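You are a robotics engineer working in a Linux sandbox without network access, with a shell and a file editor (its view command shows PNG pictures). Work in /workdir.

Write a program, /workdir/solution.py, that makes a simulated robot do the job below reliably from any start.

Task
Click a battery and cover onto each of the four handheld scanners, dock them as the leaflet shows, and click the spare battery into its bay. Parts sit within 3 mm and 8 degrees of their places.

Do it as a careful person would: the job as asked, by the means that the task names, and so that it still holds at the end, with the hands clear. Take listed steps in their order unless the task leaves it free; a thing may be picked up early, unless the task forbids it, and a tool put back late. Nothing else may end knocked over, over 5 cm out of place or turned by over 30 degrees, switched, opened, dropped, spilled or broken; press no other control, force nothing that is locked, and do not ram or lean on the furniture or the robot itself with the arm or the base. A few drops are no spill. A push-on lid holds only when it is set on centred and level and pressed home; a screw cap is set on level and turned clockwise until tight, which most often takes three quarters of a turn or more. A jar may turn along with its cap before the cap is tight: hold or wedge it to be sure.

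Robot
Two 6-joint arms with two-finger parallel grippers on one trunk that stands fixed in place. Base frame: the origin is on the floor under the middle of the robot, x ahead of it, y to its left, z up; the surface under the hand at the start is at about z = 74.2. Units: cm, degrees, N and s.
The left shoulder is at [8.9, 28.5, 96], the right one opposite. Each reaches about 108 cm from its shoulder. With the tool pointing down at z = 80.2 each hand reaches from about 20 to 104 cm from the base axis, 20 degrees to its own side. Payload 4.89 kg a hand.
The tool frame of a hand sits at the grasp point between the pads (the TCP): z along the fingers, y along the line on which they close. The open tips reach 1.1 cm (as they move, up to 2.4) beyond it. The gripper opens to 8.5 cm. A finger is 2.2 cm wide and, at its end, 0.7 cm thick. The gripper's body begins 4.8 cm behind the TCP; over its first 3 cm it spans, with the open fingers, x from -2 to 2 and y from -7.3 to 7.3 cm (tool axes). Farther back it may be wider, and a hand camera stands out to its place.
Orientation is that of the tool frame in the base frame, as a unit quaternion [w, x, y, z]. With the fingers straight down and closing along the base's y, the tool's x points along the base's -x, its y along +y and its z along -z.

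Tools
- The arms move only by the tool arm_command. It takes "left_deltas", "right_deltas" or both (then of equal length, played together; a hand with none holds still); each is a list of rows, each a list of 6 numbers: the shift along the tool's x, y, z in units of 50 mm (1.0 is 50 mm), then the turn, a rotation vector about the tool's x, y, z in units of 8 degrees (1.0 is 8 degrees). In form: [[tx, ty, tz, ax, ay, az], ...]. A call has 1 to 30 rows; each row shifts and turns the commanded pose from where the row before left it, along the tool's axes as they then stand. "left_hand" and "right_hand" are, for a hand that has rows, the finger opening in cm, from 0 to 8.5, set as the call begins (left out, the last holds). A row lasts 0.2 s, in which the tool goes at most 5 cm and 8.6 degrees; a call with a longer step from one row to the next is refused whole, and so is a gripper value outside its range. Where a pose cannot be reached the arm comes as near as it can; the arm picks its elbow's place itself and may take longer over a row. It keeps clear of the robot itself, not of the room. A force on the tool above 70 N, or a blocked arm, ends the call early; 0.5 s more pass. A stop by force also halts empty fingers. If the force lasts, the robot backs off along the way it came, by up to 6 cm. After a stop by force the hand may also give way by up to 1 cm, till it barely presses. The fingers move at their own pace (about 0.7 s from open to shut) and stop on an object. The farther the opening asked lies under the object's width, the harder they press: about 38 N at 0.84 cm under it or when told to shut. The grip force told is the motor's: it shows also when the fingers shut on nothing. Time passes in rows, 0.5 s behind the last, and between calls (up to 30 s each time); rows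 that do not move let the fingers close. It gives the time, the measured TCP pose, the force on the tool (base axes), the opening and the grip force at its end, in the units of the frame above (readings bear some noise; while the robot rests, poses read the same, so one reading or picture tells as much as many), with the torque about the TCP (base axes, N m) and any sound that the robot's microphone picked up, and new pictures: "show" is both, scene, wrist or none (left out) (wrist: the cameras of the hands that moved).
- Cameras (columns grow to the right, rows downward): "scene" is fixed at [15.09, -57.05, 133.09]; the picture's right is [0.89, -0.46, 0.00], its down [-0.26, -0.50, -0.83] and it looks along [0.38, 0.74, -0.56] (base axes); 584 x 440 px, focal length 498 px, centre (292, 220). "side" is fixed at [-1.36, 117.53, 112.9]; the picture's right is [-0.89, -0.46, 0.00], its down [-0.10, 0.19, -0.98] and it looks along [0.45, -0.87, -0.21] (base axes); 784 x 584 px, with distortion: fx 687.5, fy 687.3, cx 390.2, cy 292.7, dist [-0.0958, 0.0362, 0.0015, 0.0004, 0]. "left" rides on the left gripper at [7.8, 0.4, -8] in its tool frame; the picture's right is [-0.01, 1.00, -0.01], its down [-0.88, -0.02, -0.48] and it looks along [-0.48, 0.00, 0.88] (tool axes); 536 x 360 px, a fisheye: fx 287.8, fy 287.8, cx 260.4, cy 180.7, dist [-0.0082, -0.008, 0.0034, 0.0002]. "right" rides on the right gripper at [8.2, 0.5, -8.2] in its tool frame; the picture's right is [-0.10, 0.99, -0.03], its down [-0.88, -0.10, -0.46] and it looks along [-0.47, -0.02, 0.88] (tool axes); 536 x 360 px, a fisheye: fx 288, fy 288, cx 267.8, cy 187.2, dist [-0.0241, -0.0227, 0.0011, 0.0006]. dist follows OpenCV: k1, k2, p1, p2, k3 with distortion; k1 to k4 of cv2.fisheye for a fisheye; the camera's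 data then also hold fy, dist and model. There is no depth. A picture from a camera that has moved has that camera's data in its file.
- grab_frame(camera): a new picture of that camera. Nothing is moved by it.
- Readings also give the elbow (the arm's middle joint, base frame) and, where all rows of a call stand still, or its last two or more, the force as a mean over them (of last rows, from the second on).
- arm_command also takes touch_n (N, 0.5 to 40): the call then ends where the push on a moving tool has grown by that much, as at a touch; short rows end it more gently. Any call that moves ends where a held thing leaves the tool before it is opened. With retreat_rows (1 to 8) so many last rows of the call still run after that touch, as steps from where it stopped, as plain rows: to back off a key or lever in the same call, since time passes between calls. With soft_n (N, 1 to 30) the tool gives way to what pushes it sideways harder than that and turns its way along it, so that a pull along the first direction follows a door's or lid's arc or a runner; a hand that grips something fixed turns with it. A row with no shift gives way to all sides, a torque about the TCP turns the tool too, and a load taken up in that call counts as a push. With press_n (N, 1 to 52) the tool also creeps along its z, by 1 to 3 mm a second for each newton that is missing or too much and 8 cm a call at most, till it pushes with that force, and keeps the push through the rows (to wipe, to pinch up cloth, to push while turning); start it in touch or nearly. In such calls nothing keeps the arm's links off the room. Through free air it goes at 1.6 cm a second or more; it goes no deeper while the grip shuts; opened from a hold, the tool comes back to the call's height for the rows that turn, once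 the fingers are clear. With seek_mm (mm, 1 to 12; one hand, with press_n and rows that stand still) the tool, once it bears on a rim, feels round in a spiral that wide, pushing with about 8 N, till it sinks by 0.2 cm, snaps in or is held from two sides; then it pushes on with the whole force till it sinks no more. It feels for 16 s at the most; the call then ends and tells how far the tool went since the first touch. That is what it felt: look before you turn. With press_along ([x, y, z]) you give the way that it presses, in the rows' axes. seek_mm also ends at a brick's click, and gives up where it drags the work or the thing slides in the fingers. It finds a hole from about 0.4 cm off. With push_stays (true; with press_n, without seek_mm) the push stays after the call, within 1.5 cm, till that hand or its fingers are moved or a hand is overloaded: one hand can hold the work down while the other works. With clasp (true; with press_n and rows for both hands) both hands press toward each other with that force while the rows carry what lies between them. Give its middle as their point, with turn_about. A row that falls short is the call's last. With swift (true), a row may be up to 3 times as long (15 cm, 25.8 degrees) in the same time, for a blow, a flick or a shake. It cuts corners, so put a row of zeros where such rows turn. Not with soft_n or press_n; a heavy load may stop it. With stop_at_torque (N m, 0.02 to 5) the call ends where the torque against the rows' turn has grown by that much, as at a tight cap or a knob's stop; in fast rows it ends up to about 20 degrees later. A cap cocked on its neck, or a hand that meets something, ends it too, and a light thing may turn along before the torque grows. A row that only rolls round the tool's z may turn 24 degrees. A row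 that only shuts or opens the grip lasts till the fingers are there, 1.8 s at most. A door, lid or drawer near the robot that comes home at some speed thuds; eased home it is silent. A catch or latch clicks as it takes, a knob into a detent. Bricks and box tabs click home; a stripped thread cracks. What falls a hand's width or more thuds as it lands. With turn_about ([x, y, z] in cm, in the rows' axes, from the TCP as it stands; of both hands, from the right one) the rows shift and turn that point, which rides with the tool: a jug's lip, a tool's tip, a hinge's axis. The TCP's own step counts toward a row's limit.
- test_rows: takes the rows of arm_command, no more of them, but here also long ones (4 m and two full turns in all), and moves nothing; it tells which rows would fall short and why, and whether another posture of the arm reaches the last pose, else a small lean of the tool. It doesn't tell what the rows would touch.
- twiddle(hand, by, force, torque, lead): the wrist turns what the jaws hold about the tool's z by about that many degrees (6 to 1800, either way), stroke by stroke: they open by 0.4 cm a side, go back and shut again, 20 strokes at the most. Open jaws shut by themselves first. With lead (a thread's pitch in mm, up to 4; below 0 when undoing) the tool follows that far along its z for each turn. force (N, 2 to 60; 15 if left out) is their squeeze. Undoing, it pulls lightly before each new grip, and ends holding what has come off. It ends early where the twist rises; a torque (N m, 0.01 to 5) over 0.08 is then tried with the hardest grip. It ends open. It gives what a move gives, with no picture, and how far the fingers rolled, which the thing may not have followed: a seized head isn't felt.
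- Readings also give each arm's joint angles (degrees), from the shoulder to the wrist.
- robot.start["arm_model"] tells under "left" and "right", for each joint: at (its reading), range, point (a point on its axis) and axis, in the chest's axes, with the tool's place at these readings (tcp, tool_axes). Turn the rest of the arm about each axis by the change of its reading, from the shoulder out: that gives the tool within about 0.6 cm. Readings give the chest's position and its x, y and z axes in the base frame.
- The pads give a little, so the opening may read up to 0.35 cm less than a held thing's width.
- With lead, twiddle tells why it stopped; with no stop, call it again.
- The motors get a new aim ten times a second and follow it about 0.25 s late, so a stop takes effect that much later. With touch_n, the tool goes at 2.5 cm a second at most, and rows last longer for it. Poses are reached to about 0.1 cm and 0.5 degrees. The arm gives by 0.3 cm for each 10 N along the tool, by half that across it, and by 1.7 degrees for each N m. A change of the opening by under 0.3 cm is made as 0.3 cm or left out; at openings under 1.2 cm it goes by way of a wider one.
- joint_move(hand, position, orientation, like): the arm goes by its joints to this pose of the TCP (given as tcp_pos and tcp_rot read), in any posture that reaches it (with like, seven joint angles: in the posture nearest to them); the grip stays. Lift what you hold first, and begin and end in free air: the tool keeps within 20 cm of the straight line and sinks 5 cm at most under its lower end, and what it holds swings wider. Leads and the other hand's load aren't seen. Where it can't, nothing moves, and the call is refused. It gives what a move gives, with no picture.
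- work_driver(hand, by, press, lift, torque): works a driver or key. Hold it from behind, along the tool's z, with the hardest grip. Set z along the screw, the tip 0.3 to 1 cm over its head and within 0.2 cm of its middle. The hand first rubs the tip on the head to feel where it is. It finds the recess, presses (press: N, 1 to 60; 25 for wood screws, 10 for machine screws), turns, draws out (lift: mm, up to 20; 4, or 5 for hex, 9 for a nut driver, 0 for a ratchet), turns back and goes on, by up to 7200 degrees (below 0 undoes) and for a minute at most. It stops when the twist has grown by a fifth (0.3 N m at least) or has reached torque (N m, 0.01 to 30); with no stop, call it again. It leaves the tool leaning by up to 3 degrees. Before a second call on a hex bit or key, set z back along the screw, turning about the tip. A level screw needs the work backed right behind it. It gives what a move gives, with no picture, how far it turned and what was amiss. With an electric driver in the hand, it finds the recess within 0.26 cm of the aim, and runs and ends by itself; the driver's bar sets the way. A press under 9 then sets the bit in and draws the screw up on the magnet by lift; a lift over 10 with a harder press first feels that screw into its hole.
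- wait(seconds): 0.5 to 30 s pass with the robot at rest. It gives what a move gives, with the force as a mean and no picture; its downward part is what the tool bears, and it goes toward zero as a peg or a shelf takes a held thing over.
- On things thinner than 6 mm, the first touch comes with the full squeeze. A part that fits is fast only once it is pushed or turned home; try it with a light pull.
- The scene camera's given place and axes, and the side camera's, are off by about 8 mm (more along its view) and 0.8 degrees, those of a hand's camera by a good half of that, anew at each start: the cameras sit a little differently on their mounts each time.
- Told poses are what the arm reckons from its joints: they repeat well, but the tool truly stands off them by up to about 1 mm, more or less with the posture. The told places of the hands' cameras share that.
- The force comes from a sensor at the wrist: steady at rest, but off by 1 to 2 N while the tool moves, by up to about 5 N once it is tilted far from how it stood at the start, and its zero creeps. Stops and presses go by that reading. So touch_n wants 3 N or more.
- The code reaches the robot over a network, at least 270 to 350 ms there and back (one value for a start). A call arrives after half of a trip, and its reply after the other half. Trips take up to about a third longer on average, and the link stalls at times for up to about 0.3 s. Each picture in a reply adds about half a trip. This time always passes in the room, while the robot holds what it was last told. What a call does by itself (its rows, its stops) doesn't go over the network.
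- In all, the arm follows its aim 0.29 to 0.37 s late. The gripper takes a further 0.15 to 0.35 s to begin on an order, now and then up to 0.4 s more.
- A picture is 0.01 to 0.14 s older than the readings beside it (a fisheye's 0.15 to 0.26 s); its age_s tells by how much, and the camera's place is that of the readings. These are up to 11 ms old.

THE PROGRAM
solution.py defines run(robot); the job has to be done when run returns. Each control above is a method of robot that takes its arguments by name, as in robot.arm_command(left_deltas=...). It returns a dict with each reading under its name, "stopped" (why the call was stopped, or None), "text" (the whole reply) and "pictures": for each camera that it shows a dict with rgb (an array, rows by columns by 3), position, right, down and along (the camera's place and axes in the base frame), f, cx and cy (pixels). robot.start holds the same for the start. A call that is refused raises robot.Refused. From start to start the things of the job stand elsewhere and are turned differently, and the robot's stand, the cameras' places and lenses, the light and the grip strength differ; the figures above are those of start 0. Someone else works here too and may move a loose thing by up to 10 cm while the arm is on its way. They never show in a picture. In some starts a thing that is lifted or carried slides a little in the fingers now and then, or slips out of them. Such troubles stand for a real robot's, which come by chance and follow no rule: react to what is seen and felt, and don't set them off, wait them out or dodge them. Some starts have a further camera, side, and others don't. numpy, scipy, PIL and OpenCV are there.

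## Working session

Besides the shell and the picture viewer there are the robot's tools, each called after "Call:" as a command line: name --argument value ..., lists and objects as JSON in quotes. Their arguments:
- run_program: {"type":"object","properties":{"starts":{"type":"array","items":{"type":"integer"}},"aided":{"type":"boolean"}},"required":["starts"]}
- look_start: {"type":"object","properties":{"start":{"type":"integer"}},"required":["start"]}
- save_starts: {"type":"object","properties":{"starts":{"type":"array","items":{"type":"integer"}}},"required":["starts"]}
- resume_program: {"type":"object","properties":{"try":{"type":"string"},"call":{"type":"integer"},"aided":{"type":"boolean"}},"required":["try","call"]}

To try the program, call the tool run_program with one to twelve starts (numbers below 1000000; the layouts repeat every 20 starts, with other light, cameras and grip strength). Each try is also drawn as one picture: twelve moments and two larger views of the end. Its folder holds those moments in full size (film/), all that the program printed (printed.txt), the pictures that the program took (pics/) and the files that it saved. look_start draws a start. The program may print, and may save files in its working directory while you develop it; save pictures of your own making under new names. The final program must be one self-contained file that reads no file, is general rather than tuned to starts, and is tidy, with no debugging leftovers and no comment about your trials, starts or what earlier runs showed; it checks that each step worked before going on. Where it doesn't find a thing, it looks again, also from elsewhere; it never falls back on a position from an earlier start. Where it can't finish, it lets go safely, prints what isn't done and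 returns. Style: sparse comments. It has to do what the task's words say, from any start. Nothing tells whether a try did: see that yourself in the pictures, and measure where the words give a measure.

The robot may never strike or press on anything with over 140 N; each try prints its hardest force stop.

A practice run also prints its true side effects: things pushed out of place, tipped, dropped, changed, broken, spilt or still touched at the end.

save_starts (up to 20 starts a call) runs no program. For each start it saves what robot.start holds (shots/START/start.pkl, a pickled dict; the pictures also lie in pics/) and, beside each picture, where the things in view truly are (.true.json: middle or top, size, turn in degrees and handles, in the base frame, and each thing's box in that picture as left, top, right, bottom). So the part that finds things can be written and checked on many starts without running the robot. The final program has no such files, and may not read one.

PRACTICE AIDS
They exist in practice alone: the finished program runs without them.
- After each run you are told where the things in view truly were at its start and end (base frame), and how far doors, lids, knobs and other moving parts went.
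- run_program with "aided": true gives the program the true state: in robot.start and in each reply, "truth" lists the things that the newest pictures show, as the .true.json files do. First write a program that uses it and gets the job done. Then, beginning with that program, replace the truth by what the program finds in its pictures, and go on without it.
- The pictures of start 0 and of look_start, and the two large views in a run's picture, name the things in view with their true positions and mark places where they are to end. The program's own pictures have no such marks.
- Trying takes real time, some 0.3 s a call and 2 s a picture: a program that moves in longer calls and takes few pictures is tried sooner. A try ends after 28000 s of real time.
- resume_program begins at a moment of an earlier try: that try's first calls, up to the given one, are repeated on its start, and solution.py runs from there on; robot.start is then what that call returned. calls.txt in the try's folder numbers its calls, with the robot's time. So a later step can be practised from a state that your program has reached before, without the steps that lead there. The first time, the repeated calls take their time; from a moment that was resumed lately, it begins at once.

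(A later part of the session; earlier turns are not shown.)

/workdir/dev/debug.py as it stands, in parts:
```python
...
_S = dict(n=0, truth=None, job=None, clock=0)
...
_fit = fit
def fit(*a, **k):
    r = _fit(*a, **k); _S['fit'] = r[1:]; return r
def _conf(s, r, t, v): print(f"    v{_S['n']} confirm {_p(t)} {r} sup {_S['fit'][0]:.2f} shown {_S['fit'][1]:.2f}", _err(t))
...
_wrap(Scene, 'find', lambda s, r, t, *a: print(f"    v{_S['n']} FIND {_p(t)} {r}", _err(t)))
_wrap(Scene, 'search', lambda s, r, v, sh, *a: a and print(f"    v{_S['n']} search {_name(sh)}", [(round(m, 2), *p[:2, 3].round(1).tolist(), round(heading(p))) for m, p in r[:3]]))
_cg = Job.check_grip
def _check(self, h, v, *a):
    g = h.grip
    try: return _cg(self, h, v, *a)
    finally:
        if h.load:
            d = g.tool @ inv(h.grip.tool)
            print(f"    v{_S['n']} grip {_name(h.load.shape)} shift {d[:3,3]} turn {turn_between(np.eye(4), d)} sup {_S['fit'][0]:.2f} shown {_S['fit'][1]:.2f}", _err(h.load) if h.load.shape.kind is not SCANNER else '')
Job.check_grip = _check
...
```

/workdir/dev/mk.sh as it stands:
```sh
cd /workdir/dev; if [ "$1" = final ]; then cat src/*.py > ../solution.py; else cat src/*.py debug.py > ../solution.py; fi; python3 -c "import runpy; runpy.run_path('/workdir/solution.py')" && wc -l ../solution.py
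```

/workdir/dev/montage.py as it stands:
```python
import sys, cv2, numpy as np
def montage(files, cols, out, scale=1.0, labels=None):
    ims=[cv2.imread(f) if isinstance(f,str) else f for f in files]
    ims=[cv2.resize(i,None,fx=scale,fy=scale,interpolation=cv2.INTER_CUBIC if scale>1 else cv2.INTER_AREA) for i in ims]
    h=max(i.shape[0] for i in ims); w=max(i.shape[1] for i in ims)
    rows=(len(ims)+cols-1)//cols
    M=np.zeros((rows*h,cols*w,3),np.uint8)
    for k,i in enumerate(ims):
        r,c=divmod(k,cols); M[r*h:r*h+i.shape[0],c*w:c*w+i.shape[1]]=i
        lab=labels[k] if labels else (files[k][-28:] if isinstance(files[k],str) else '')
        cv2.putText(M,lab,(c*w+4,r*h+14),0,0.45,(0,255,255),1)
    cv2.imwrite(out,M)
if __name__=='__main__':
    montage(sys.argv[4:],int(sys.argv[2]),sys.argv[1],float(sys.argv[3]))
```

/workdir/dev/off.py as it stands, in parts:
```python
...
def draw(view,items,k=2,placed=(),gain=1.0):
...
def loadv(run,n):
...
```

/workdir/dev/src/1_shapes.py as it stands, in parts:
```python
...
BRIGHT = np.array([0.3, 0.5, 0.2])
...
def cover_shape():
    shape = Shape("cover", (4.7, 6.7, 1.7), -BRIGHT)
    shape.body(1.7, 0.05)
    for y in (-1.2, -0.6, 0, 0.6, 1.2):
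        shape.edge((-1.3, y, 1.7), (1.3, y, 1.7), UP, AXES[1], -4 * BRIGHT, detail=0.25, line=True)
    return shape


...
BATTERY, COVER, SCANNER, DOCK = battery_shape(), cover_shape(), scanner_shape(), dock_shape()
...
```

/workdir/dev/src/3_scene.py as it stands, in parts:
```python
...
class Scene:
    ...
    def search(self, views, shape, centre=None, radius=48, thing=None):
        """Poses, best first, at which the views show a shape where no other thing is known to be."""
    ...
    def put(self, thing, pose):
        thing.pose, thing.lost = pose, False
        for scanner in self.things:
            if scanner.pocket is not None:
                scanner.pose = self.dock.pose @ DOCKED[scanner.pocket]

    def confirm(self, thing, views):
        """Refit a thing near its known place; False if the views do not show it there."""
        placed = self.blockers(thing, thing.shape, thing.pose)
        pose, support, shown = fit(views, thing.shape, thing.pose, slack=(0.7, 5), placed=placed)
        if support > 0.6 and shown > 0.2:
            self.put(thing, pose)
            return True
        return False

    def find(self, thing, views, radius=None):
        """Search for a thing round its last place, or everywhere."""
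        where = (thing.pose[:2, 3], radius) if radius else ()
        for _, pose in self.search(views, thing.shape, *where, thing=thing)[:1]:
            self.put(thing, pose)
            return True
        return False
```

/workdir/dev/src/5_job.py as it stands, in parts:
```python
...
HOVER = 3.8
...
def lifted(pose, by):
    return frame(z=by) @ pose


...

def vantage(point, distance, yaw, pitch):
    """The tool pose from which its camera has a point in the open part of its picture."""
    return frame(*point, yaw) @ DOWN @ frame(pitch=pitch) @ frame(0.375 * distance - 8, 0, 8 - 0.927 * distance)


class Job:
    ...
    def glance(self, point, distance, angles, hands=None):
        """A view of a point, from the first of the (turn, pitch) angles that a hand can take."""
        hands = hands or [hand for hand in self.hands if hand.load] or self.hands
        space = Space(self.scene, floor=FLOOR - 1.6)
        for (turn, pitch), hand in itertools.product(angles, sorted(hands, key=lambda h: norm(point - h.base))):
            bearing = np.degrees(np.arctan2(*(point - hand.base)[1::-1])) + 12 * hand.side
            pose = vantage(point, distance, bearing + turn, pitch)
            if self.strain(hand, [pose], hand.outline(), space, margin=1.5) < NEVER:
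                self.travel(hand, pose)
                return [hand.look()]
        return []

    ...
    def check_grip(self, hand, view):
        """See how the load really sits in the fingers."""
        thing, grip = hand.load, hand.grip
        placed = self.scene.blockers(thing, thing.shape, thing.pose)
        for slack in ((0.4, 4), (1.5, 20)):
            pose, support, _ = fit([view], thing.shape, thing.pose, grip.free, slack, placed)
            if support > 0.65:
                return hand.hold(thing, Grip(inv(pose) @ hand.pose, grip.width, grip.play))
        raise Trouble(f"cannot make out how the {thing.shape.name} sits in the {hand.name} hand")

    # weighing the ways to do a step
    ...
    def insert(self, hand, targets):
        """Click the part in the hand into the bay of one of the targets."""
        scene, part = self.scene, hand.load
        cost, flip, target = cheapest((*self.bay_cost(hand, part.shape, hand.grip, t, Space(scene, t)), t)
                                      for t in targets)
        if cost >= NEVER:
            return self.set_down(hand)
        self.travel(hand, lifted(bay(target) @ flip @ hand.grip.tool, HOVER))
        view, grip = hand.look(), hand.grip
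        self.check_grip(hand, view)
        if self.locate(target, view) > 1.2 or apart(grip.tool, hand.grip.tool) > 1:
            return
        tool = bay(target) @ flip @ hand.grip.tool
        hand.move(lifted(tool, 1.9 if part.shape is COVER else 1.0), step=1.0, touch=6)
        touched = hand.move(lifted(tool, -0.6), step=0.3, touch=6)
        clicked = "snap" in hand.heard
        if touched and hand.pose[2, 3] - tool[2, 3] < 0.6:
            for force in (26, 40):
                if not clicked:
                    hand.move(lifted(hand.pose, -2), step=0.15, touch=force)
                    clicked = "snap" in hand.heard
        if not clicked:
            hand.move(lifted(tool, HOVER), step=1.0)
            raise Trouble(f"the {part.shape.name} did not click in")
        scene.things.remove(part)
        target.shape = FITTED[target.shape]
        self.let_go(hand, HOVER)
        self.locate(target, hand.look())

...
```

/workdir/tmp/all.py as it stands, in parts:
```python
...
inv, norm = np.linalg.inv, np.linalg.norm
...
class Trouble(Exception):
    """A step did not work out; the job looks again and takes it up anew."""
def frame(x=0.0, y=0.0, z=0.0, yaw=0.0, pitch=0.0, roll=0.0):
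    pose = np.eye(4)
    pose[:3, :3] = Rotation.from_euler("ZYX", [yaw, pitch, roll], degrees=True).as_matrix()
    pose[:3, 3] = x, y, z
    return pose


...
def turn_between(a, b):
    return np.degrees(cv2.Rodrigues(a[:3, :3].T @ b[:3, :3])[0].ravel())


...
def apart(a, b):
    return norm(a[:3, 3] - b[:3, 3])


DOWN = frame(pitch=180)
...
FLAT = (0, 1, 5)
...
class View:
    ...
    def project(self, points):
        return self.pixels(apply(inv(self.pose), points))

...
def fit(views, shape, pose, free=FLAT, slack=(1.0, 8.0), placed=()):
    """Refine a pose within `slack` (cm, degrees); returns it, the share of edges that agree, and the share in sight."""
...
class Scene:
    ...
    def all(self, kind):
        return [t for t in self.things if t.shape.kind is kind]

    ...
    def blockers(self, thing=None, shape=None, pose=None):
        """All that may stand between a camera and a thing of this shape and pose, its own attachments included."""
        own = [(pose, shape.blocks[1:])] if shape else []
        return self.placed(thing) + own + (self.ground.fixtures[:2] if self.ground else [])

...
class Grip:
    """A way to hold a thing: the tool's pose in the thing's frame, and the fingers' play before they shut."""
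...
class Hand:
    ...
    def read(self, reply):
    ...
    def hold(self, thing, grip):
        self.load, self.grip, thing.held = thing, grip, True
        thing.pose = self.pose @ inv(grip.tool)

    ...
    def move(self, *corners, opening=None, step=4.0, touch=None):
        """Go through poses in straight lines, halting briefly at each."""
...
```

View /workdir/tmp/m1.png

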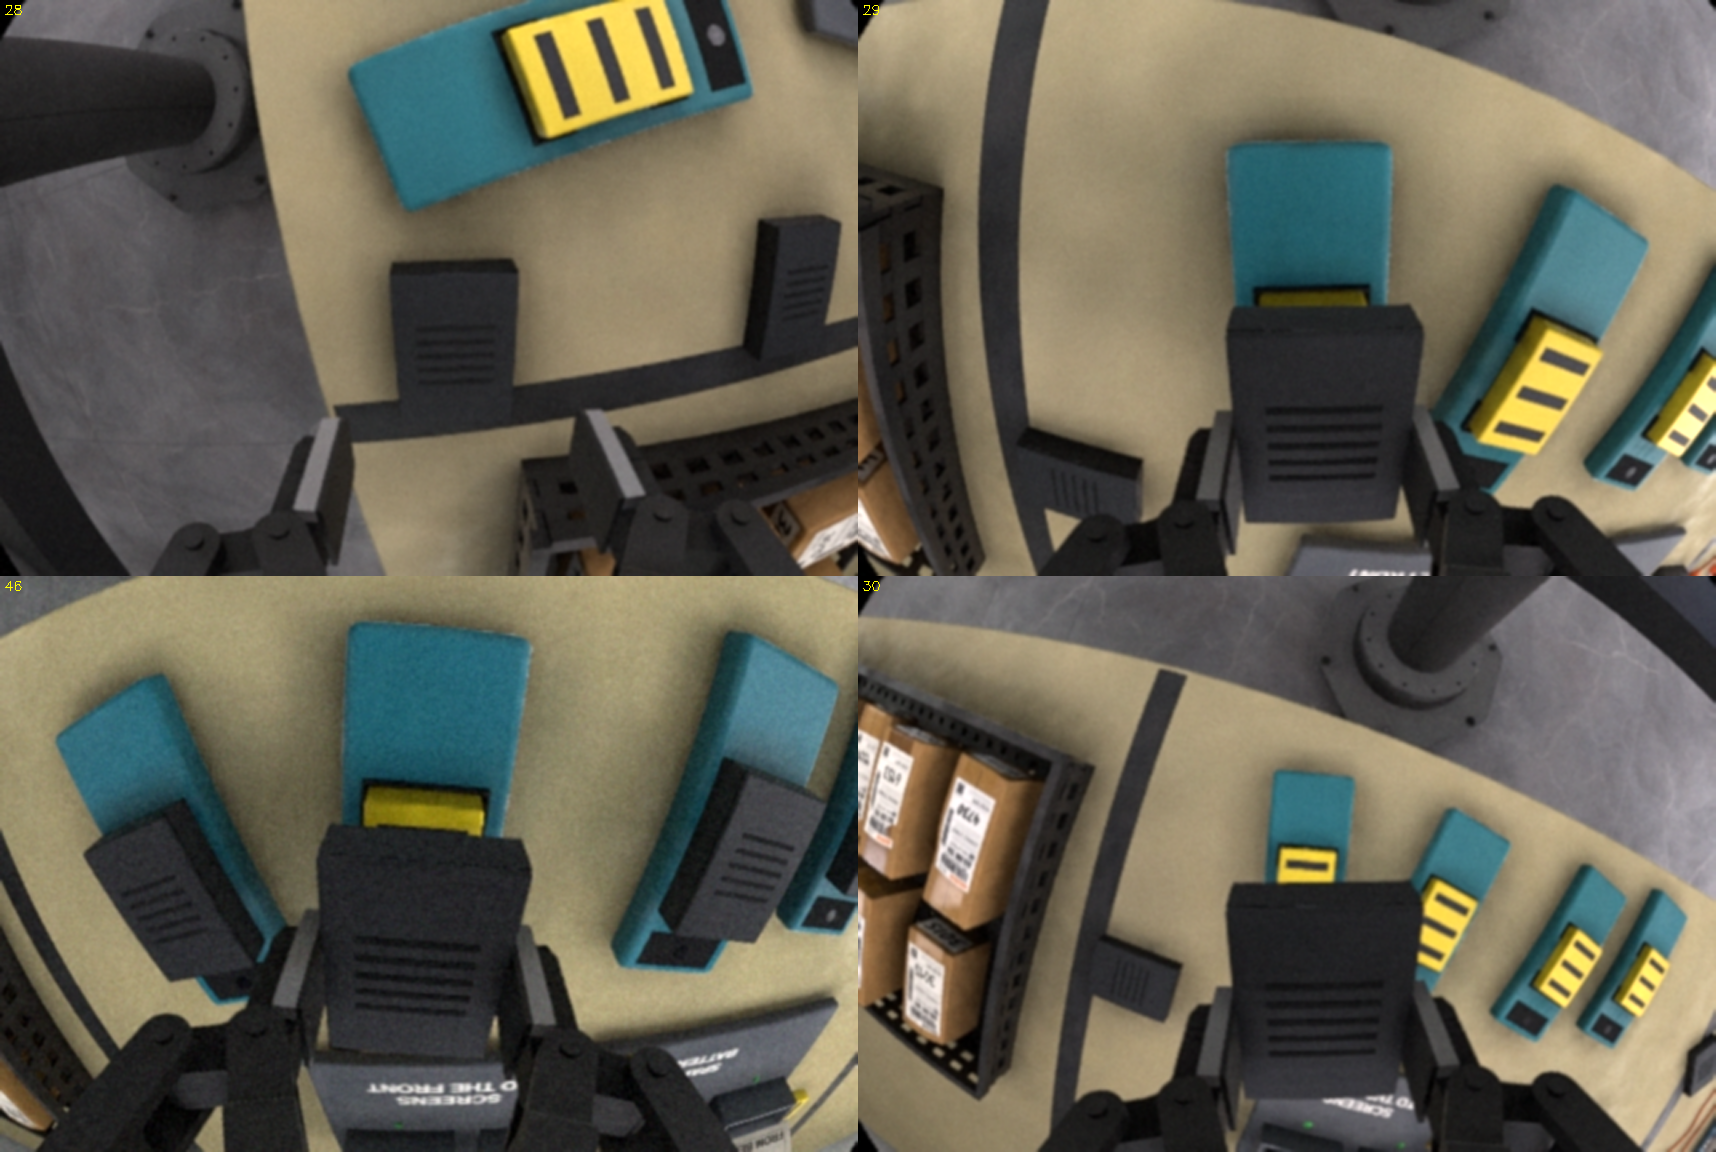

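```bash
cd /workdir/dev; python3 - <<'EOF'
p='src/1_shapes.py'; s=open(p).read()
s=s.replace("-4 * BRIGHT, detail=0.25, line=True)","-4 * BRIGHT, detail=0.25, line=True,\n                   weight=3.0 if abs(y) > 1 else 1.0)")
open(p,'w').write(s)
EOF
cat > t11.py <<'EOF'
from off import *
ims=[]
for n in (28,29,43,46,49,40):
    v,sc=loadv('011_start11',n)
    t=[t for t in sc.things if t.held] or [min(sc.all(COVER),key=lambda t:apart(t.pose,v.tool))]; t=t[0]
    free=(1,2,3) if t.held else FLAT
    p,su,sh=fit([v],COVER,t.pose,free,(1.5,20) if t.held else (0.7,5),sc.blockers(t))
    print(n,su,sh,(inv(t.pose)@p)[:3,3],turn_between(t.pose,p))
    im=draw(v,[(COVER,p)],k=3,gain=2.5); c=(v.project(p[:3,3])*3).astype(int)
    ims.append(im[max(c[1]-250,0):c[1]+250,c[0]-250:c[0]+250])
montage(ims,3,'../tmp/m1.png',1)
EOF
python3 t11.py
```

```text
28 0.8357771260997068 1.0 [-0.06 -0.05  0.  ] [0.   0.   0.14]
29 0.9149560117302052 1.0 [0.   0.62 0.04] [-0.17 -0.    0.  ]
43 0.7595307917888563 1.0 [-0.   -0.01  0.06] [-0.06  0.    0.  ]
46 0.7272727272727273 1.0 [0.   0.04 0.08] [ 0.12  0.   -0.  ]
49 0.6950146627565983 1.0 [0.   0.03 0.09] [0.35 0.   0.  ]
40 0.8456973293768546 0.9882697947214076 [ 0.    0.01 -0.  ] [-0.6 -0.  -0. ]
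```

View /workdir/tmp/m1.png

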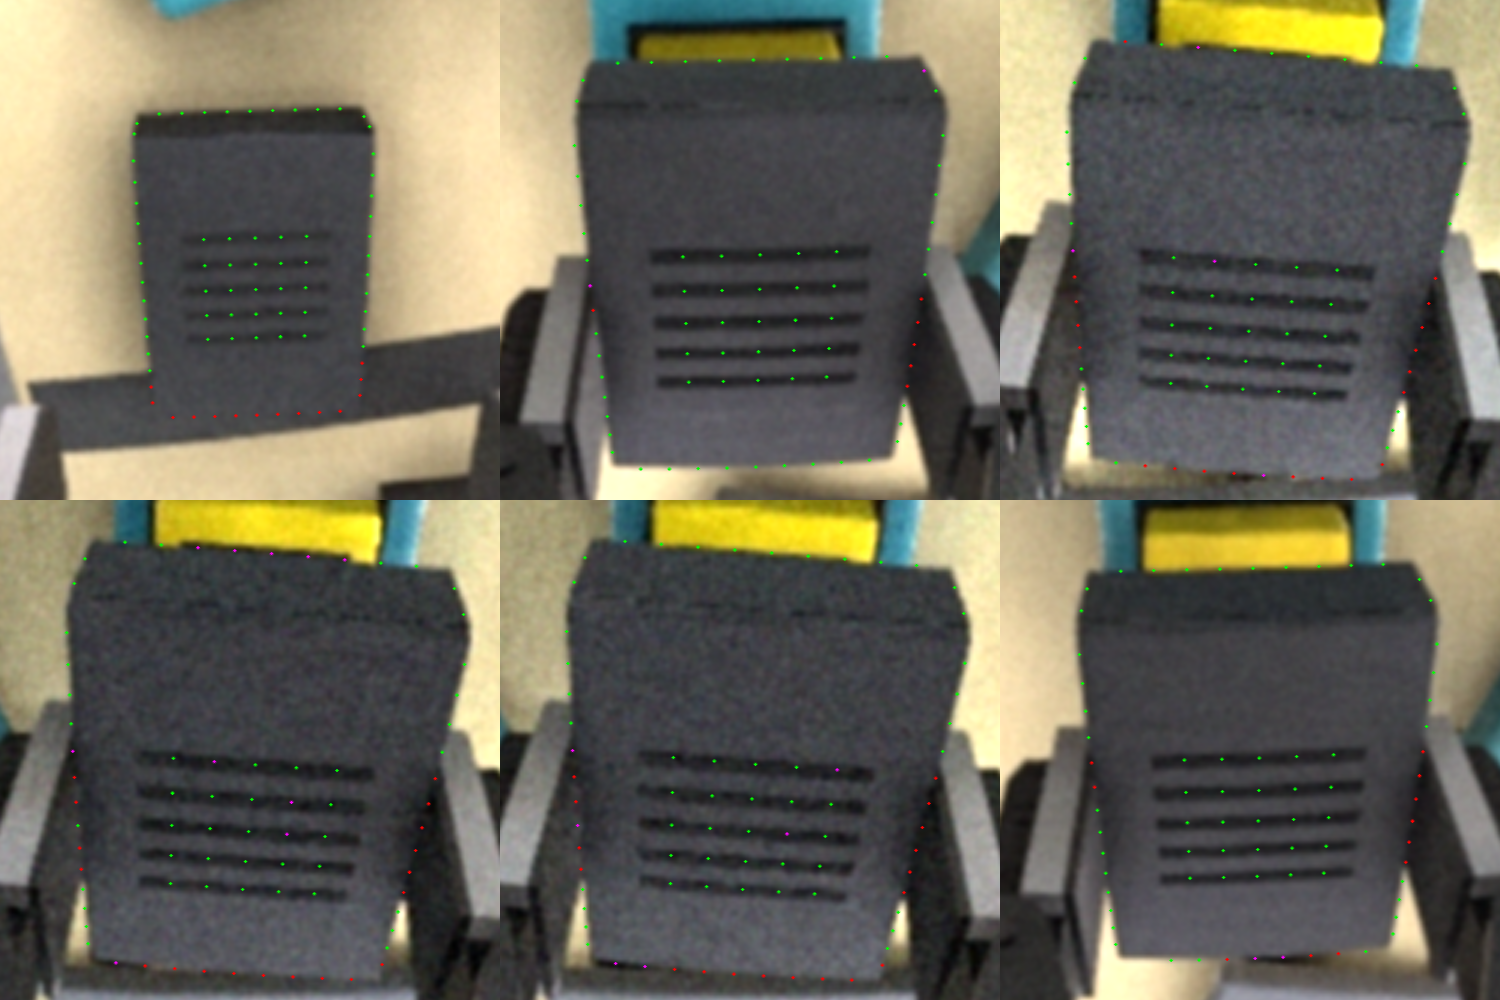

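```bash
cd /workdir/dev; python3 - <<'EOF'
p='src/5_job.py'; s=open(p).read()
s=s.replace('''def vantage(point, distance, yaw, pitch):
    """The tool pose from which its camera has a point in the open part of its picture."""
    return frame(*point, yaw) @ DOWN @ frame(pitch=pitch) @ frame(0.375 * distance - 8, 0, 8 - 0.927 * distance)
''','''def vantage(point, distance, yaw, pitch, loaded=False):
    """The tool pose from which its camera sees a point past the fingers and what they hold."""
    off_axis = np.radians(8 if loaded else 22)
    behind = frame(distance * np.sin(off_axis) - 8, 0, 8 - distance * np.cos(off_axis))
    return frame(*point, yaw) @ DOWN @ frame(pitch=pitch) @ behind
''')
s=s.replace("pose = vantage(point, distance, bearing + turn, pitch)","pose = vantage(point, distance, bearing + turn, pitch, hand.load)")
s=s.replace('''        for slack in ((0.4, 4), (1.5, 20)):
            pose, support, _ = fit([view], thing.shape, thing.pose, grip.free, slack, placed)
            if support > 0.65:
                return hand.hold(thing, Grip(inv(pose) @ hand.pose, grip.width, grip.play))
        raise Trouble(f"cannot make out how the {thing.shape.name} sits in the {hand.name} hand")
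''','''        near, far = (fit([view], thing.shape, thing.pose, grip.free, slack, placed) for slack in ((0.4, 4), (1.5, 20)))
        pose, support, _ = far if far[1] > near[1] + 0.04 else near
        if support < 0.55:
            raise Trouble(f"cannot make out how the {thing.shape.name} sits in the {hand.name} hand")
        hand.hold(thing, Grip(inv(pose) @ hand.pose, grip.width, grip.play))
''')
s=s.replace('''            hand.move(lifted(tool, HOVER), step=1.0)
            raise''','''            hand.move(lifted(tool, HOVER), step=1.0)
            target.lost = True
            raise''')
open(p,'w').write(s)
p='src/3_scene.py'; s=open(p).read()
s=s.replace("support > 0.6 and shown > 0.2","support > 0.6 and shown > 0.1")
s=s.replace('''        for _, pose in self.search(views, thing.shape, *where, thing=thing)[:1]:
            self.put(thing, pose)
            return True
''','''        for merit, pose in self.search(views, thing.shape, *where, thing=thing)[:1]:
            if merit > 0.45:
                self.put(thing, pose)
                return True
''')
open(p,'w').write(s)
p='debug.py'; s=open(p).read()
s=s.replace("(round(m, 2),","(round(float(m), 2),")
s=s.replace('''    r = _fit(*a, **k); _S['fit'] = r[1:]; return r''','''    r = _fit(*a, **k); _S['fit0'] = _S.get('fit'); _S['fit'] = r[1:]; return r''')
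s=s.replace('''turn {turn_between(np.eye(4), d)} sup {''','''turn {turn_between(np.eye(4), d)} sup {_S['fit0'][0]:.2f}/{''')
open(p,'w').write(s)
EOF
bash mk.sh
```

```text
1428 ../solution.py
```

Call:
run_program --starts '[11,1,9,16]' --aided true

```text
start 11: the program ran to its end; ended at 644 s after 267 calls; force stops 0; side effects: none; picture: runs/012_start11/film.png
truly, at the start (base frame, cm): charging dock middle [69.1, 14.1, 76.9], turned -86.0 degrees; handheld scanner middle [47.4, 24.0, 75.9], turned -97.0 degrees; handheld scanner middle [49.1, 14.4, 75.9], turned -99.0 degrees; handheld scanner middle [50.1, 2.0, 75.9], turned -94.0 degrees; handheld scanner middle [51.8, -7.8, 75.9], turned -71.0 degrees; scanner battery middle [45.2, 35.3, 75.5], turned 0.0 degrees; scanner battery middle [55.5, 33.5, 75.5], turned 107.0 degrees; scanner battery middle [55.3, -15.3, 75.5], turned -156.0 degrees; scanner battery middle [79.7, -19.0, 75.5], turned -93.0 degrees; scanner battery middle [77.7, 36.8, 75.5], turned -7.0 degrees; battery cover middle [47.2, -18.4, 75.7], turned -1.0 degrees; battery cover middle [71.1, 39.0, 75.7], turned -6.0 degrees; battery cover middle [64.2, -16.7, 75.7], turned 5.0 degrees; battery cover middle [53.5, 45.5, 75.7], turned 132.0 degrees; small parcel middle [58.2, -30.6, 78.8], turned -92.0 degrees; small parcel middle [58.1, -38.7, 79.4], turned -91.0 degrees
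truly, at the end (base frame, cm): charging dock middle [69.1, 14.1, 76.9], turned -86.0 degrees; handheld scanner middle [72.9, 18.8, 83.7], turned 94.0 degrees; handheld scanner middle [74.0, 1.2, 83.7], turned 94.0 degrees; handheld scanner middle [72.8, 9.8, 83.7], turned 94.0 degrees; handheld scanner middle [72.4, 27.6, 83.7], turned 94.0 degrees; scanner battery middle [74.3, 18.9, 84.1], turned 94.0 degrees; scanner battery middle [75.4, 1.3, 84.1], turned -86.0 degrees; scanner battery middle [73.8, 27.7, 84.1], turned 94.0 degrees; scanner battery middle [74.2, 9.9, 84.3], turned -86.0 degrees; scanner battery middle [66.2, 13.9, 76.9], turned 94.0 degrees; battery cover middle [74.0, 27.7, 84.1], turned -86.0 degrees; battery cover middle [75.6, 1.3, 84.1], turned 94.0 degrees; battery cover middle [74.4, 10.0, 84.3], turned 94.0 degrees; battery cover middle [74.5, 18.9, 84.1], turned -86.0 degrees; small parcel middle [57.9, -54.8, 79.2], turned 91.0 degrees; orange plug middle [42.5, 60.8, 75.4], turned -95.0 degrees
 pick left COVERED(49.0,14.4,-99) grip(w5.6,p1.8,lean0,c0.0)
    v48 confirm COVERED(49.0,14.3,-99) True sup 0.93 shown 0.94 err [ 0.04 -0.06  0.06] yaw 0.3 tilt 0
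[453s #193] pass_on left 3
    v49 grip COVERED shift [-0.    0.06 -0.04] turn [0.86 0.   0.  ] sup 0.78/0.78 shown 0.73 
[475s #201] dock right 3
    v50 grip COVERED shift [-0.   -0.2   0.36] turn [-1.81  0.   -0.  ] sup 0.65/0.65 shown 0.94 
    v50 confirm DOCK(69.1,14.1,-87) True sup 0.89 shown 0.71 err [-0.01 -0.02  0.06] yaw -0.5 tilt 0
      #206 touch_n=8 z=90.03 F=[-1.0, 0.4, -0.1] op=5.6 heard=None 
[494s #208] pick right COVERED(51.8,-7.6,-71) grip(w5.6,p1.8,lean0,c0.0)
    v51 confirm COVERED(51.8,-7.6,-71) True sup 0.86 shown 0.94 err [-0.02 -0.04  0.06] yaw -0.3 tilt 0
[507s #214] pass_on right 0
    v52 grip COVERED shift [-0.    0.13 -0.07] turn [ 1.14 -0.    0.  ] sup 0.80/0.80 shown 0.58 
[528s #222] dock left 0
    v53 grip COVERED shift [-0.   -0.15  0.48] turn [-1.28 -0.   -0.  ] sup 0.60/0.57 shown 0.90 
    v53 confirm DOCK(69.2,14.0,-86) True sup 0.73 shown 0.55 err [ 0.08 -0.1   0.06] yaw -0.5 tilt 0
      #227 touch_n=8 z=89.96 F=[0.4, 0.4, -0.2] op=5.6 heard=None 
[548s #229] pick left COVERED(50.2,1.9,-94) grip(w5.6,p1.8,lean0,c0.0)
    v54 confirm COVERED(50.2,1.8,-94) True sup 0.93 shown 0.94 err [ 0.03 -0.05  0.06] yaw 0.1 tilt 0
[561s #235] pass_on left 2
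    v55 grip COVERED shift [-0.    0.2  -0.09] turn [0.96 0.   0.  ] sup 0.71/0.71 shown 0.73 
[583s #243] dock right 2
    v56 grip COVERED shift [ 0.   -0.14  0.24] turn [-1.59  0.    0.  ] sup 0.57/0.57 shown 0.96 
    v56 confirm DOCK(69.1,14.1,-87) True sup 0.92 shown 0.66 err [-0.01 -0.01  0.06] yaw -0.5 tilt 0
      #248 touch_n=8 z=90.0 F=[-0.7, -0.2, -3.0] op=5.6 heard=None 
[602s #250] pick left BATTERY(77.9,36.7,172) grip(w3.6,p1.8,lean0,c0.0)
    v57 confirm BATTERY(77.8,36.7,172) True sup 1.00 shown 1.00 err [ 0.11 -0.09  0.01] yaw -0.7 tilt 0
[621s #257] insert left [DOCK(69.1,14.1,-87)]
    v58 grip BATTERY shift [ 0.    0.07 -0.05] turn [ 0.23 -0.   -0.  ] sup 1.00/1.00 shown 1.00 err [ 0.12 -0.09 -0.05] yaw -0.4 tilt 0
    v58 confirm DOCK(69.2,14.0,-87) True sup 0.72 shown 0.38 err [ 0.08 -0.09  0.06] yaw -0.6 tilt 0
      #261 touch_n=6 z=79.12 F=[-0.2, 0.3, 0.6] op=3.6 heard=None 
      #262 touch_n=26 z=79.01 F=[-0.3, -0.5, 0.5] op=3.6 heard=snap 
    v59 confirm STOCKED(69.0,14.0,-87) True sup 0.72 shown 0.56 err [-0.1  -0.14  0.06] yaw -1.3 tilt 0
done
cpu 29 calls 267 pics 59 clock 644.3

start 1: the program ran to its end; ended at 551 s after 209 calls; force stops 0; side effects: hs cell4 is still touched; picture: runs/012_start1/film.png
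truly, at the start (base frame, cm): charging dock middle [77.1, -7.5, 76.2], turned -102.0 degrees; handheld scanner middle [87.7, -12.6, 75.2], turned -20.0 degrees; handheld scanner middle [58.4, -1.1, 75.2], turned -105.0 degrees; handheld scanner middle [57.2, -12.3, 75.2], turned -103.0 degrees; handheld scanner middle [56.9, -21.2, 75.2], turned -105.0 degrees; scanner battery middle [66.9, 10.8, 74.7], turned -164.0 degrees; scanner battery middle [58.3, 8.7, 74.7], turned 119.0 degrees; scanner battery middle [79.2, 16.9, 74.7], turned -60.0 degrees; scanner battery middle [100.8, 19.7, 74.7], turned 129.0 degrees; scanner battery middle [80.3, -34.6, 74.7], turned -109.0 degrees; battery cover middle [48.0, -34.7, 74.9], turned 9.0 degrees; battery cover middle [58.1, -32.1, 74.9], turned -27.0 degrees; battery cover middle [69.7, -34.8, 74.9], turned 118.0 degrees; battery cover middle [61.6, 19.7, 74.9], turned -133.0 degrees; small parcel middle [55.2, -48.2, 78.1], turned -97.0 degrees; small parcel middle [54.4, -56.2, 78.7], turned -96.0 degrees
truly, at the end (base frame, cm): charging dock middle [77.1, -7.5, 76.2], turned -102.0 degrees; handheld scanner middle [85.9, -11.5, 75.2], turned -11.0 degrees; handheld scanner middle [58.4, -1.0, 75.2], turned -105.0 degrees; handheld scanner middle [57.0, -12.3, 75.2], turned -103.0 degrees; handheld scanner middle [56.8, -21.2, 75.2], turned -105.0 degrees; scanner battery middle [57.4, -21.3, 76.6], turned 75.0 degrees; scanner battery middle [58.9, -1.2, 76.6], turned -105.0 degrees; scanner battery middle [79.2, 16.9, 74.7], turned -60.0 degrees; scanner battery middle [41.6, 54.9, 105.7], turned -180.0 degrees; scanner battery middle [57.6, -12.5, 76.6], turned 77.0 degrees; battery cover middle [48.0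, -34.7, 74.9], turned 9.0 degrees; battery cover middle [58.1, -32.1, 74.9], turned -27.0 degrees; battery cover middle [69.7, -34.8, 74.9], turned 118.0 degrees; battery cover middle [61.6, 19.7, 74.9], turned -133.0 degrees; small parcel middle [54.4, -56.2, 78.7], turned -96.0 degrees; small parcel middle [55.2, -48.2, 78.1], turned -97.0 degrees
14)]
    v42 grip BATTERY shift [-0.01  0.   -0.  ] turn [ 0.    0.06 -0.  ] sup 1.00/1.00 shown 1.00 err [ 0.02 -0.07 -0.04] yaw -0.1 tilt 0
    v42 confirm SCANNER(86.5,-11.9,-15) True sup 0.92 shown 0.94 err [-0.19 -0.04 -0.11] yaw -0.7 tilt 0
      #174 touch_n=6 z=78.53 F=[-1.0, -2.0, 0.3] op=5.6 heard=None 
      #175 touch_n=26 z=78.52 F=[-1.7, -1.2, 1.9] op=5.6 heard=None 
the battery did not click in
[466s #178] hunt SCANNER(86.5,-11.9,-15)
[466s #178] inspect . 32 0
    v43 search SCANNER [(0.91, 86.4, -11.8, -13), (0.56, 86.4, -11.8, 167)]
    v43 FIND SCANNER(86.4,-11.8,-13) True err [-0.06 -0.05 -0.11] yaw -0.2 tilt 0
[471s #180] insert left [SCANNER(86.4,-11.8,-13)]
    v44 grip BATTERY shift [-0.01  0.   -0.  ] turn [-0.    0.01 -0.  ] sup 1.00/1.00 shown 1.00 err [-0.03 -0.09 -0.08] yaw 0.2 tilt 0
    v44 confirm SCANNER(86.3,-11.8,-13) True sup 0.91 shown 0.93 err [-0.2  -0.01 -0.11] yaw -0.5 tilt 0
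      #184 touch_n=6 z=78.72 F=[-0.8, -1.7, -2.4] op=5.6 heard=None 
      #185 touch_n=26 z=78.53 F=[-1.8, -2.1, 1.7] op=5.6 heard=None 
the battery did not click in
[493s #188] hunt SCANNER(86.3,-11.8,-13)
[493s #188] inspect . 32 0
    v45 search SCANNER [(0.91, 86.2, -11.7, -12), (0.56, 86.3, -11.7, 168)]
    v45 FIND SCANNER(86.2,-11.7,-12) True err [-0.05 -0.02 -0.11] yaw -0.0 tilt 0
[498s #190] insert left [SCANNER(86.2,-11.7,-12)]
    v46 grip BATTERY shift [ 0. -0. -0.] turn [ 0.   -0.01  0.  ] sup 1.00/1.00 shown 1.00 err [ 0.04 -0.06 -0.04] yaw -0.1 tilt 0
    v46 confirm SCANNER(86.1,-11.7,-12) True sup 0.93 shown 0.93 err [-0.17 -0.05 -0.11] yaw -0.4 tilt 0
      #194 touch_n=6 z=78.54 F=[-1.1, -2.1, -0.9] op=5.6 heard=None 
      #195 touch_n=26 z=78.54 F=[-1.9, -2.1, 1.4] op=5.6 heard=None 
the battery did not click in
[519s #198] hunt SCANNER(86.1,-11.7,-12)
[519s #198] inspect . 32 0
    v47 search SCANNER [(0.89, 86.0, -11.7, -11), (0.55, 86.0, -11.6, 169)]
    v47 FIND SCANNER(86.0,-11.7,-11) True err [-0.07 -0.07 -0.11] yaw -0.2 tilt 0
[524s #200] insert left [SCANNER(86.0,-11.7,-11)]
    v48 grip BATTERY shift [-0. -0. -0.] turn [-0.    0.02  0.  ] sup 1.00/1.00 shown 1.00 err [ 0.02 -0.   -0.06] yaw -0.7 tilt 0
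    v48 confirm SCANNER(86.0,-11.7,-11) True sup 0.89 shown 0.92 err [-0.14 -0.06 -0.11] yaw -0.5 tilt 0
      #204 touch_n=6 z=78.54 F=[-1.8, -1.9, 0.2] op=5.6 heard=None 
      #205 touch_n=26 z=78.54 F=[-1.7, -1.5, 1.9] op=5.6 heard=None 
the battery did not click in
not done
cpu 20 calls 209 pics 48 clock 551.1

start 9: the program ran to its end; ended at 507 s after 215 calls; force stops 0; side effects: hs cover2 is still touched; picture: runs/012_start9/film.png
truly, at the start (base frame, cm): charging dock middle [70.7, 11.3, 75.4], turned 86.0 degrees; handheld scanner middle [68.4, 35.1, 74.4], turned -83.0 degrees; handheld scanner middle [51.9, 13.6, 74.4], turned -88.0 degrees; handheld scanner middle [51.8, 2.7, 74.4], turned 102.0 degrees; handheld scanner middle [53.6, -8.8, 74.4], turned -97.0 degrees; scanner battery middle [42.6, 36.8, 74.0], turned -5.0 degrees; scanner battery middle [52.7, 36.9, 74.0], turned 32.0 degrees; scanner battery middle [83.6, 2.1, 74.0], turned 170.0 degrees; scanner battery middle [88.8, 43.4, 74.0], turned -18.0 degrees; scanner battery middle [65.6, 43.9, 74.0], turned -107.0 degrees; battery cover middle [51.1, -21.6, 74.2], turned 38.0 degrees; battery cover middle [60.2, -20.3, 74.2], turned -33.0 degrees; battery cover middle [70.3, -17.7, 74.2], turned 107.0 degrees; battery cover middle [81.6, -15.1, 74.2], turned 101.0 degrees; orange plug middle [44.8, 42.1, 73.9], turned -95.0 degrees; orange lead middle [58.0, 46.7, 73.7]
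truly, at the end (base frame, cm): charging dock middle [70.7, 11.3, 75.4], turned 86.0 degrees; handheld scanner middle [68.5, 35.1, 74.4], turned -83.0 degrees; handheld scanner middle [52.1, 13.7, 74.4], turned -88.0 degrees; handheld scanner middle [51.2, 2.9, 74.4], turned 101.0 degrees; handheld scanner middle [53.9, -8.8, 74.4], turned -97.0 degrees; scanner battery middle [42.6, 36.8, 74.0], turned -5.0 degrees; scanner battery middle [52.7, 13.7, 75.8], turned -88.0 degrees; scanner battery middle [54.5, -8.8, 75.8], turned -97.0 degrees; scanner battery middle [50.6, 2.8, 75.8], turned -79.0 degrees; scanner battery middle [69.1, 35.2, 75.8], turned 98.0 degrees; battery cover middle [51.1, -21.6, 74.2], turned 38.0 degrees; battery cover middle [41.7, -55.0, 106.4], turned 90.0 degrees; battery cover middle [70.3, -17.7, 74.2], turned 107.0 degrees; battery cover middle [81.6, -15.1, 74.2], turned 101.0 degrees; orange plug middle [44.5, 53.2, 73.9], turned -56.0 degrees; orange plug middle [40.9, 61.7, 73.9], turned 9.0 degrees
-0.5, 0.0, 0.3] op=4.72 heard=None 
the cover did not click in
[445s #186] hunt LOADED(51.4,2.8,102)
[445s #186] inspect . 32 0
    v48 search LOADED [(0.85, 51.3, 2.9, 102), (0.49, 51.3, 2.9, -78)]
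    v48 FIND LOADED(51.3,2.9,102) True err [-0.08  0.1  -0.07] yaw -0.5 tilt 0
[447s #188] insert right [LOADED(51.3,2.9,102) LOADED(53.8,-8.7,-97) LOADED(52.0,13.7,-88) LOADED(68.4,35.1,-82)]
    v49 grip COVER shift [ 0.    0.01 -0.01] turn [ 0.17 -0.   -0.  ] sup 0.79/0.79 shown 0.98 err [-0.06  0.03 -0.11] yaw 0.2 tilt 1
    v49 confirm LOADED(51.3,2.9,102) True sup 1.00 shown 0.33 err [-0.05  0.06 -0.07] yaw -0.5 tilt 0
      #192 touch_n=6 z=77.73 F=[-0.9, 0.6, 0.5] op=4.72 heard=None 
      #193 touch_n=26 z=77.72 F=[-0.5, 0.6, 0.8] op=4.72 heard=None 
      #194 touch_n=40 z=77.71 F=[-1.6, 0.0, 1.6] op=4.72 heard=None 
the cover did not click in
[463s #195] hunt LOADED(51.3,2.9,102)
[463s #195] inspect . 32 0
    v50 search LOADED [(0.86, 51.3, 2.9, 102), (0.49, 51.3, 2.9, -79)]
    v50 FIND LOADED(51.3,2.9,102) True err [-0.06  0.06 -0.07] yaw -0.4 tilt 0
[466s #197] insert right [LOADED(51.3,2.9,102) LOADED(53.8,-8.7,-97) LOADED(52.0,13.7,-88) LOADED(68.4,35.1,-82)]
    v51 grip COVER shift [ 0.   -0.01  0.01] turn [-0.13  0.   -0.  ] sup 0.80/0.79 shown 0.98 err [-0.01  0.02 -0.07] yaw -0.2 tilt 1
    v51 confirm LOADED(51.3,2.9,102) True sup 1.00 shown 0.33 err [-0.08  0.08 -0.07] yaw -0.5 tilt 0
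      #201 touch_n=6 z=77.74 F=[-0.3, 0.8, 0.9] op=4.72 heard=None 
      #202 touch_n=26 z=77.74 F=[-1.0, 0.1, 2.0] op=4.72 heard=None 
      #203 touch_n=40 z=77.73 F=[-1.7, -0.2, 1.5] op=4.72 heard=None 
the cover did not click in
[482s #204] hunt LOADED(51.3,2.9,102)
[482s #204] inspect . 32 0
    v52 search LOADED [(0.85, 51.2, 3.0, 101), (0.47, 51.2, 3.0, -79)]
    v52 FIND LOADED(51.2,3.0,101) True err [-0.05  0.05 -0.07] yaw -0.5 tilt 0
[484s #206] insert right [LOADED(51.2,3.0,101) LOADED(53.8,-8.7,-97) LOADED(52.0,13.7,-88) LOADED(68.4,35.1,-82)]
    v53 grip COVER shift [ 0.  0. -0.] turn [-0.12 -0.    0.  ] sup 0.80/0.80 shown 0.98 err [-0.06  0.   -0.11] yaw -0.4 tilt 1
    v53 confirm LOADED(51.2,2.9,102) True sup 0.98 shown 0.33 err [-0.08  0.03 -0.07] yaw -0.5 tilt 0
      #210 touch_n=6 z=77.74 F=[-0.2, 0.3, 1.0] op=4.72 heard=None 
      #211 touch_n=26 z=77.73 F=[-0.5, 0.2, 1.0] op=4.72 heard=None 
      #212 touch_n=40 z=77.73 F=[-0.5, 0.5, 1.4] op=4.72 heard=None 
the cover did not click in
not done
cpu 24 calls 215 pics 53 clock 506.7

start 16: the program ran to its end; ended at 631 s after 238 calls; force stops 0; side effects: hs cover2 is still touched; picture: runs/012_start16/film.png
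truly, at the start (base frame, cm): charging dock middle [67.4, 15.6, 75.8], turned -81.0 degrees; handheld scanner middle [46.3, 29.6, 74.8], turned -101.0 degrees; handheld scanner middle [44.6, 15.4, 74.8], turned -82.0 degrees; handheld scanner middle [50.7, 7.3, 74.8], turned -86.0 degrees; handheld scanner middle [49.9, -5.1, 74.8], turned -83.0 degrees; scanner battery middle [37.6, 37.8, 74.4], turned 93.0 degrees; scanner battery middle [38.5, 44.7, 74.4], turned 79.0 degrees; scanner battery middle [93.4, -0.8, 74.4], turned -108.0 degrees; scanner battery middle [65.9, 38.6, 74.4], turned 116.0 degrees; scanner battery middle [50.5, -18.8, 74.4], turned 68.0 degrees; battery cover middle [61.4, 51.0, 74.6], turned -95.0 degrees; battery cover middle [57.6, -13.6, 74.6], turned 10.0 degrees; battery cover middle [66.5, -11.8, 74.6], turned 46.0 degrees; battery cover middle [48.1, 40.7, 74.6], turned 10.0 degrees; small parcel middle [57.4, -28.9, 77.7], turned -79.0 degrees; small parcel middle [59.0, -36.8, 78.3], turned -78.0 degrees
truly, at the end (base frame, cm): charging dock middle [67.4, 15.6, 75.8], turned -81.0 degrees; handheld scanner middle [46.9, 29.5, 74.8], turned -101.0 degrees; handheld scanner middle [44.9, 15.7, 74.8], turned -81.0 degrees; handheld scanner middle [50.8, 7.7, 74.8], turned -87.0 degrees; handheld scanner middle [50.0, -5.1, 74.8], turned -83.0 degrees; scanner battery middle [45.4, 15.8, 76.2], turned -81.0 degrees; scanner battery middle [47.5, 29.4, 76.2], turned 79.0 degrees; scanner battery middle [51.4, 7.7, 76.2], turned 94.0 degrees; scanner battery middle [65.9, 38.6, 74.4], turned 116.0 degrees; scanner battery middle [50.6, -5.0, 76.2], turned -83.0 degrees; battery cover middle [61.4, 51.0, 74.6], turned -95.0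 degrees; battery cover middle [42.0, -55.1, 106.0], turned 90.0 degrees; battery cover middle [66.5, -11.8, 74.6], turned 46.0 degrees; battery cover middle [45.4, 15.8, 76.4], turned -82.0 degrees; orange plug middle [37.5, 48.9, 74.3], turned -62.0 degrees; orange plug middle [36.3, 60.6, 74.3], turned -101.0 degrees
01 -0.01] turn [-0.08 -0.    0.  ] sup 0.86/0.86 shown 1.00 err [ 0.01  0.09 -0.06] yaw 0.2 tilt 0
    v48 confirm LOADED(46.7,29.7,-102) True sup 0.96 shown 0.37 err [ 0.02  0.07 -0.07] yaw -0.5 tilt 0
      #203 touch_n=6 z=78.39 F=[-0.9, -0.2, 1.6] op=4.71 heard=None 
      #204 touch_n=26 z=78.4 F=[-1.2, 0.2, 2.1] op=4.71 heard=None 
the cover did not click in
[538s #207] hunt LOADED(46.7,29.7,-102)
[538s #207] inspect . 32 0
    v49 search LOADED [(0.81, 46.7, 29.6, -101)]
    v49 FIND LOADED(46.7,29.6,-101) True err [-0.11  0.04 -0.07] yaw -0.2 tilt 0
[544s #209] insert right [LOADED(46.7,29.6,-101) LOADED(50.8,7.7,-87) LOADED(49.9,-5.1,-83)]
    v50 grip COVER shift [-0.    0.    0.01] turn [ 0.02 -0.    0.  ] sup 0.86/0.86 shown 1.00 err [-0.05  0.05 -0.08] yaw -0.4 tilt 0
    v50 confirm LOADED(46.7,29.7,-101) True sup 0.96 shown 0.37 err [-0.05  0.07 -0.07] yaw -0.4 tilt 0
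      #213 touch_n=6 z=78.41 F=[-0.7, -0.4, 2.0] op=4.71 heard=None 
      #214 touch_n=26 z=78.41 F=[-0.8, -0.5, 2.3] op=4.71 heard=None 
the cover did not click in
[567s #217] hunt LOADED(46.7,29.7,-101)
[567s #217] inspect . 32 0
    v51 search LOADED [(0.82, 46.7, 29.6, -101), (0.43, 46.8, 29.6, 79)]
    v51 FIND LOADED(46.7,29.6,-101) True err [-0.05  0.   -0.07] yaw -0.3 tilt 0
[573s #219] insert right [LOADED(46.7,29.6,-101) LOADED(50.8,7.7,-87) LOADED(49.9,-5.1,-83)]
    v52 grip COVER shift [0. 0. 0.] turn [-0.01 -0.    0.  ] sup 0.89/0.89 shown 1.00 err [-0.01 -0.01 -0.11] yaw 0.5 tilt 0
    v52 confirm LOADED(46.8,29.6,-101) True sup 0.96 shown 0.37 err [-0.03 -0.01 -0.07] yaw -0.4 tilt 0
      #223 touch_n=6 z=78.39 F=[-0.7, -0.1, 1.2] op=4.71 heard=None 
      #224 touch_n=26 z=78.39 F=[-0.7, -0.2, 2.0] op=4.71 heard=None 
the cover did not click in
[596s #227] hunt LOADED(46.8,29.6,-101)
[596s #227] inspect . 32 0
    v53 search LOADED [(0.83, 46.8, 29.6, -101)]
    v53 FIND LOADED(46.8,29.6,-101) True err [-0.1   0.06 -0.07] yaw -0.3 tilt 0
[602s #229] insert right [LOADED(46.8,29.6,-101) LOADED(50.8,7.7,-87) LOADED(49.9,-5.1,-83)]
    v54 grip COVER shift [0. 0. 0.] turn [-0.06 -0.   -0.  ] sup 0.88/0.88 shown 1.00 err [-0.05 -0.01 -0.04] yaw 0.4 tilt 0
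    v54 confirm LOADED(46.8,29.6,-102) True sup 0.96 shown 0.37 err [-0.05  0.08 -0.07] yaw -0.5 tilt 0
      #233 touch_n=6 z=78.38 F=[-0.6, 0.6, 1.5] op=4.71 heard=None 
      #234 touch_n=26 z=78.39 F=[-0.6, 0.0, 2.7] op=4.71 heard=None 
the cover did not click in
not done
cpu 25 calls 238 pics 54 clock 631.2
```

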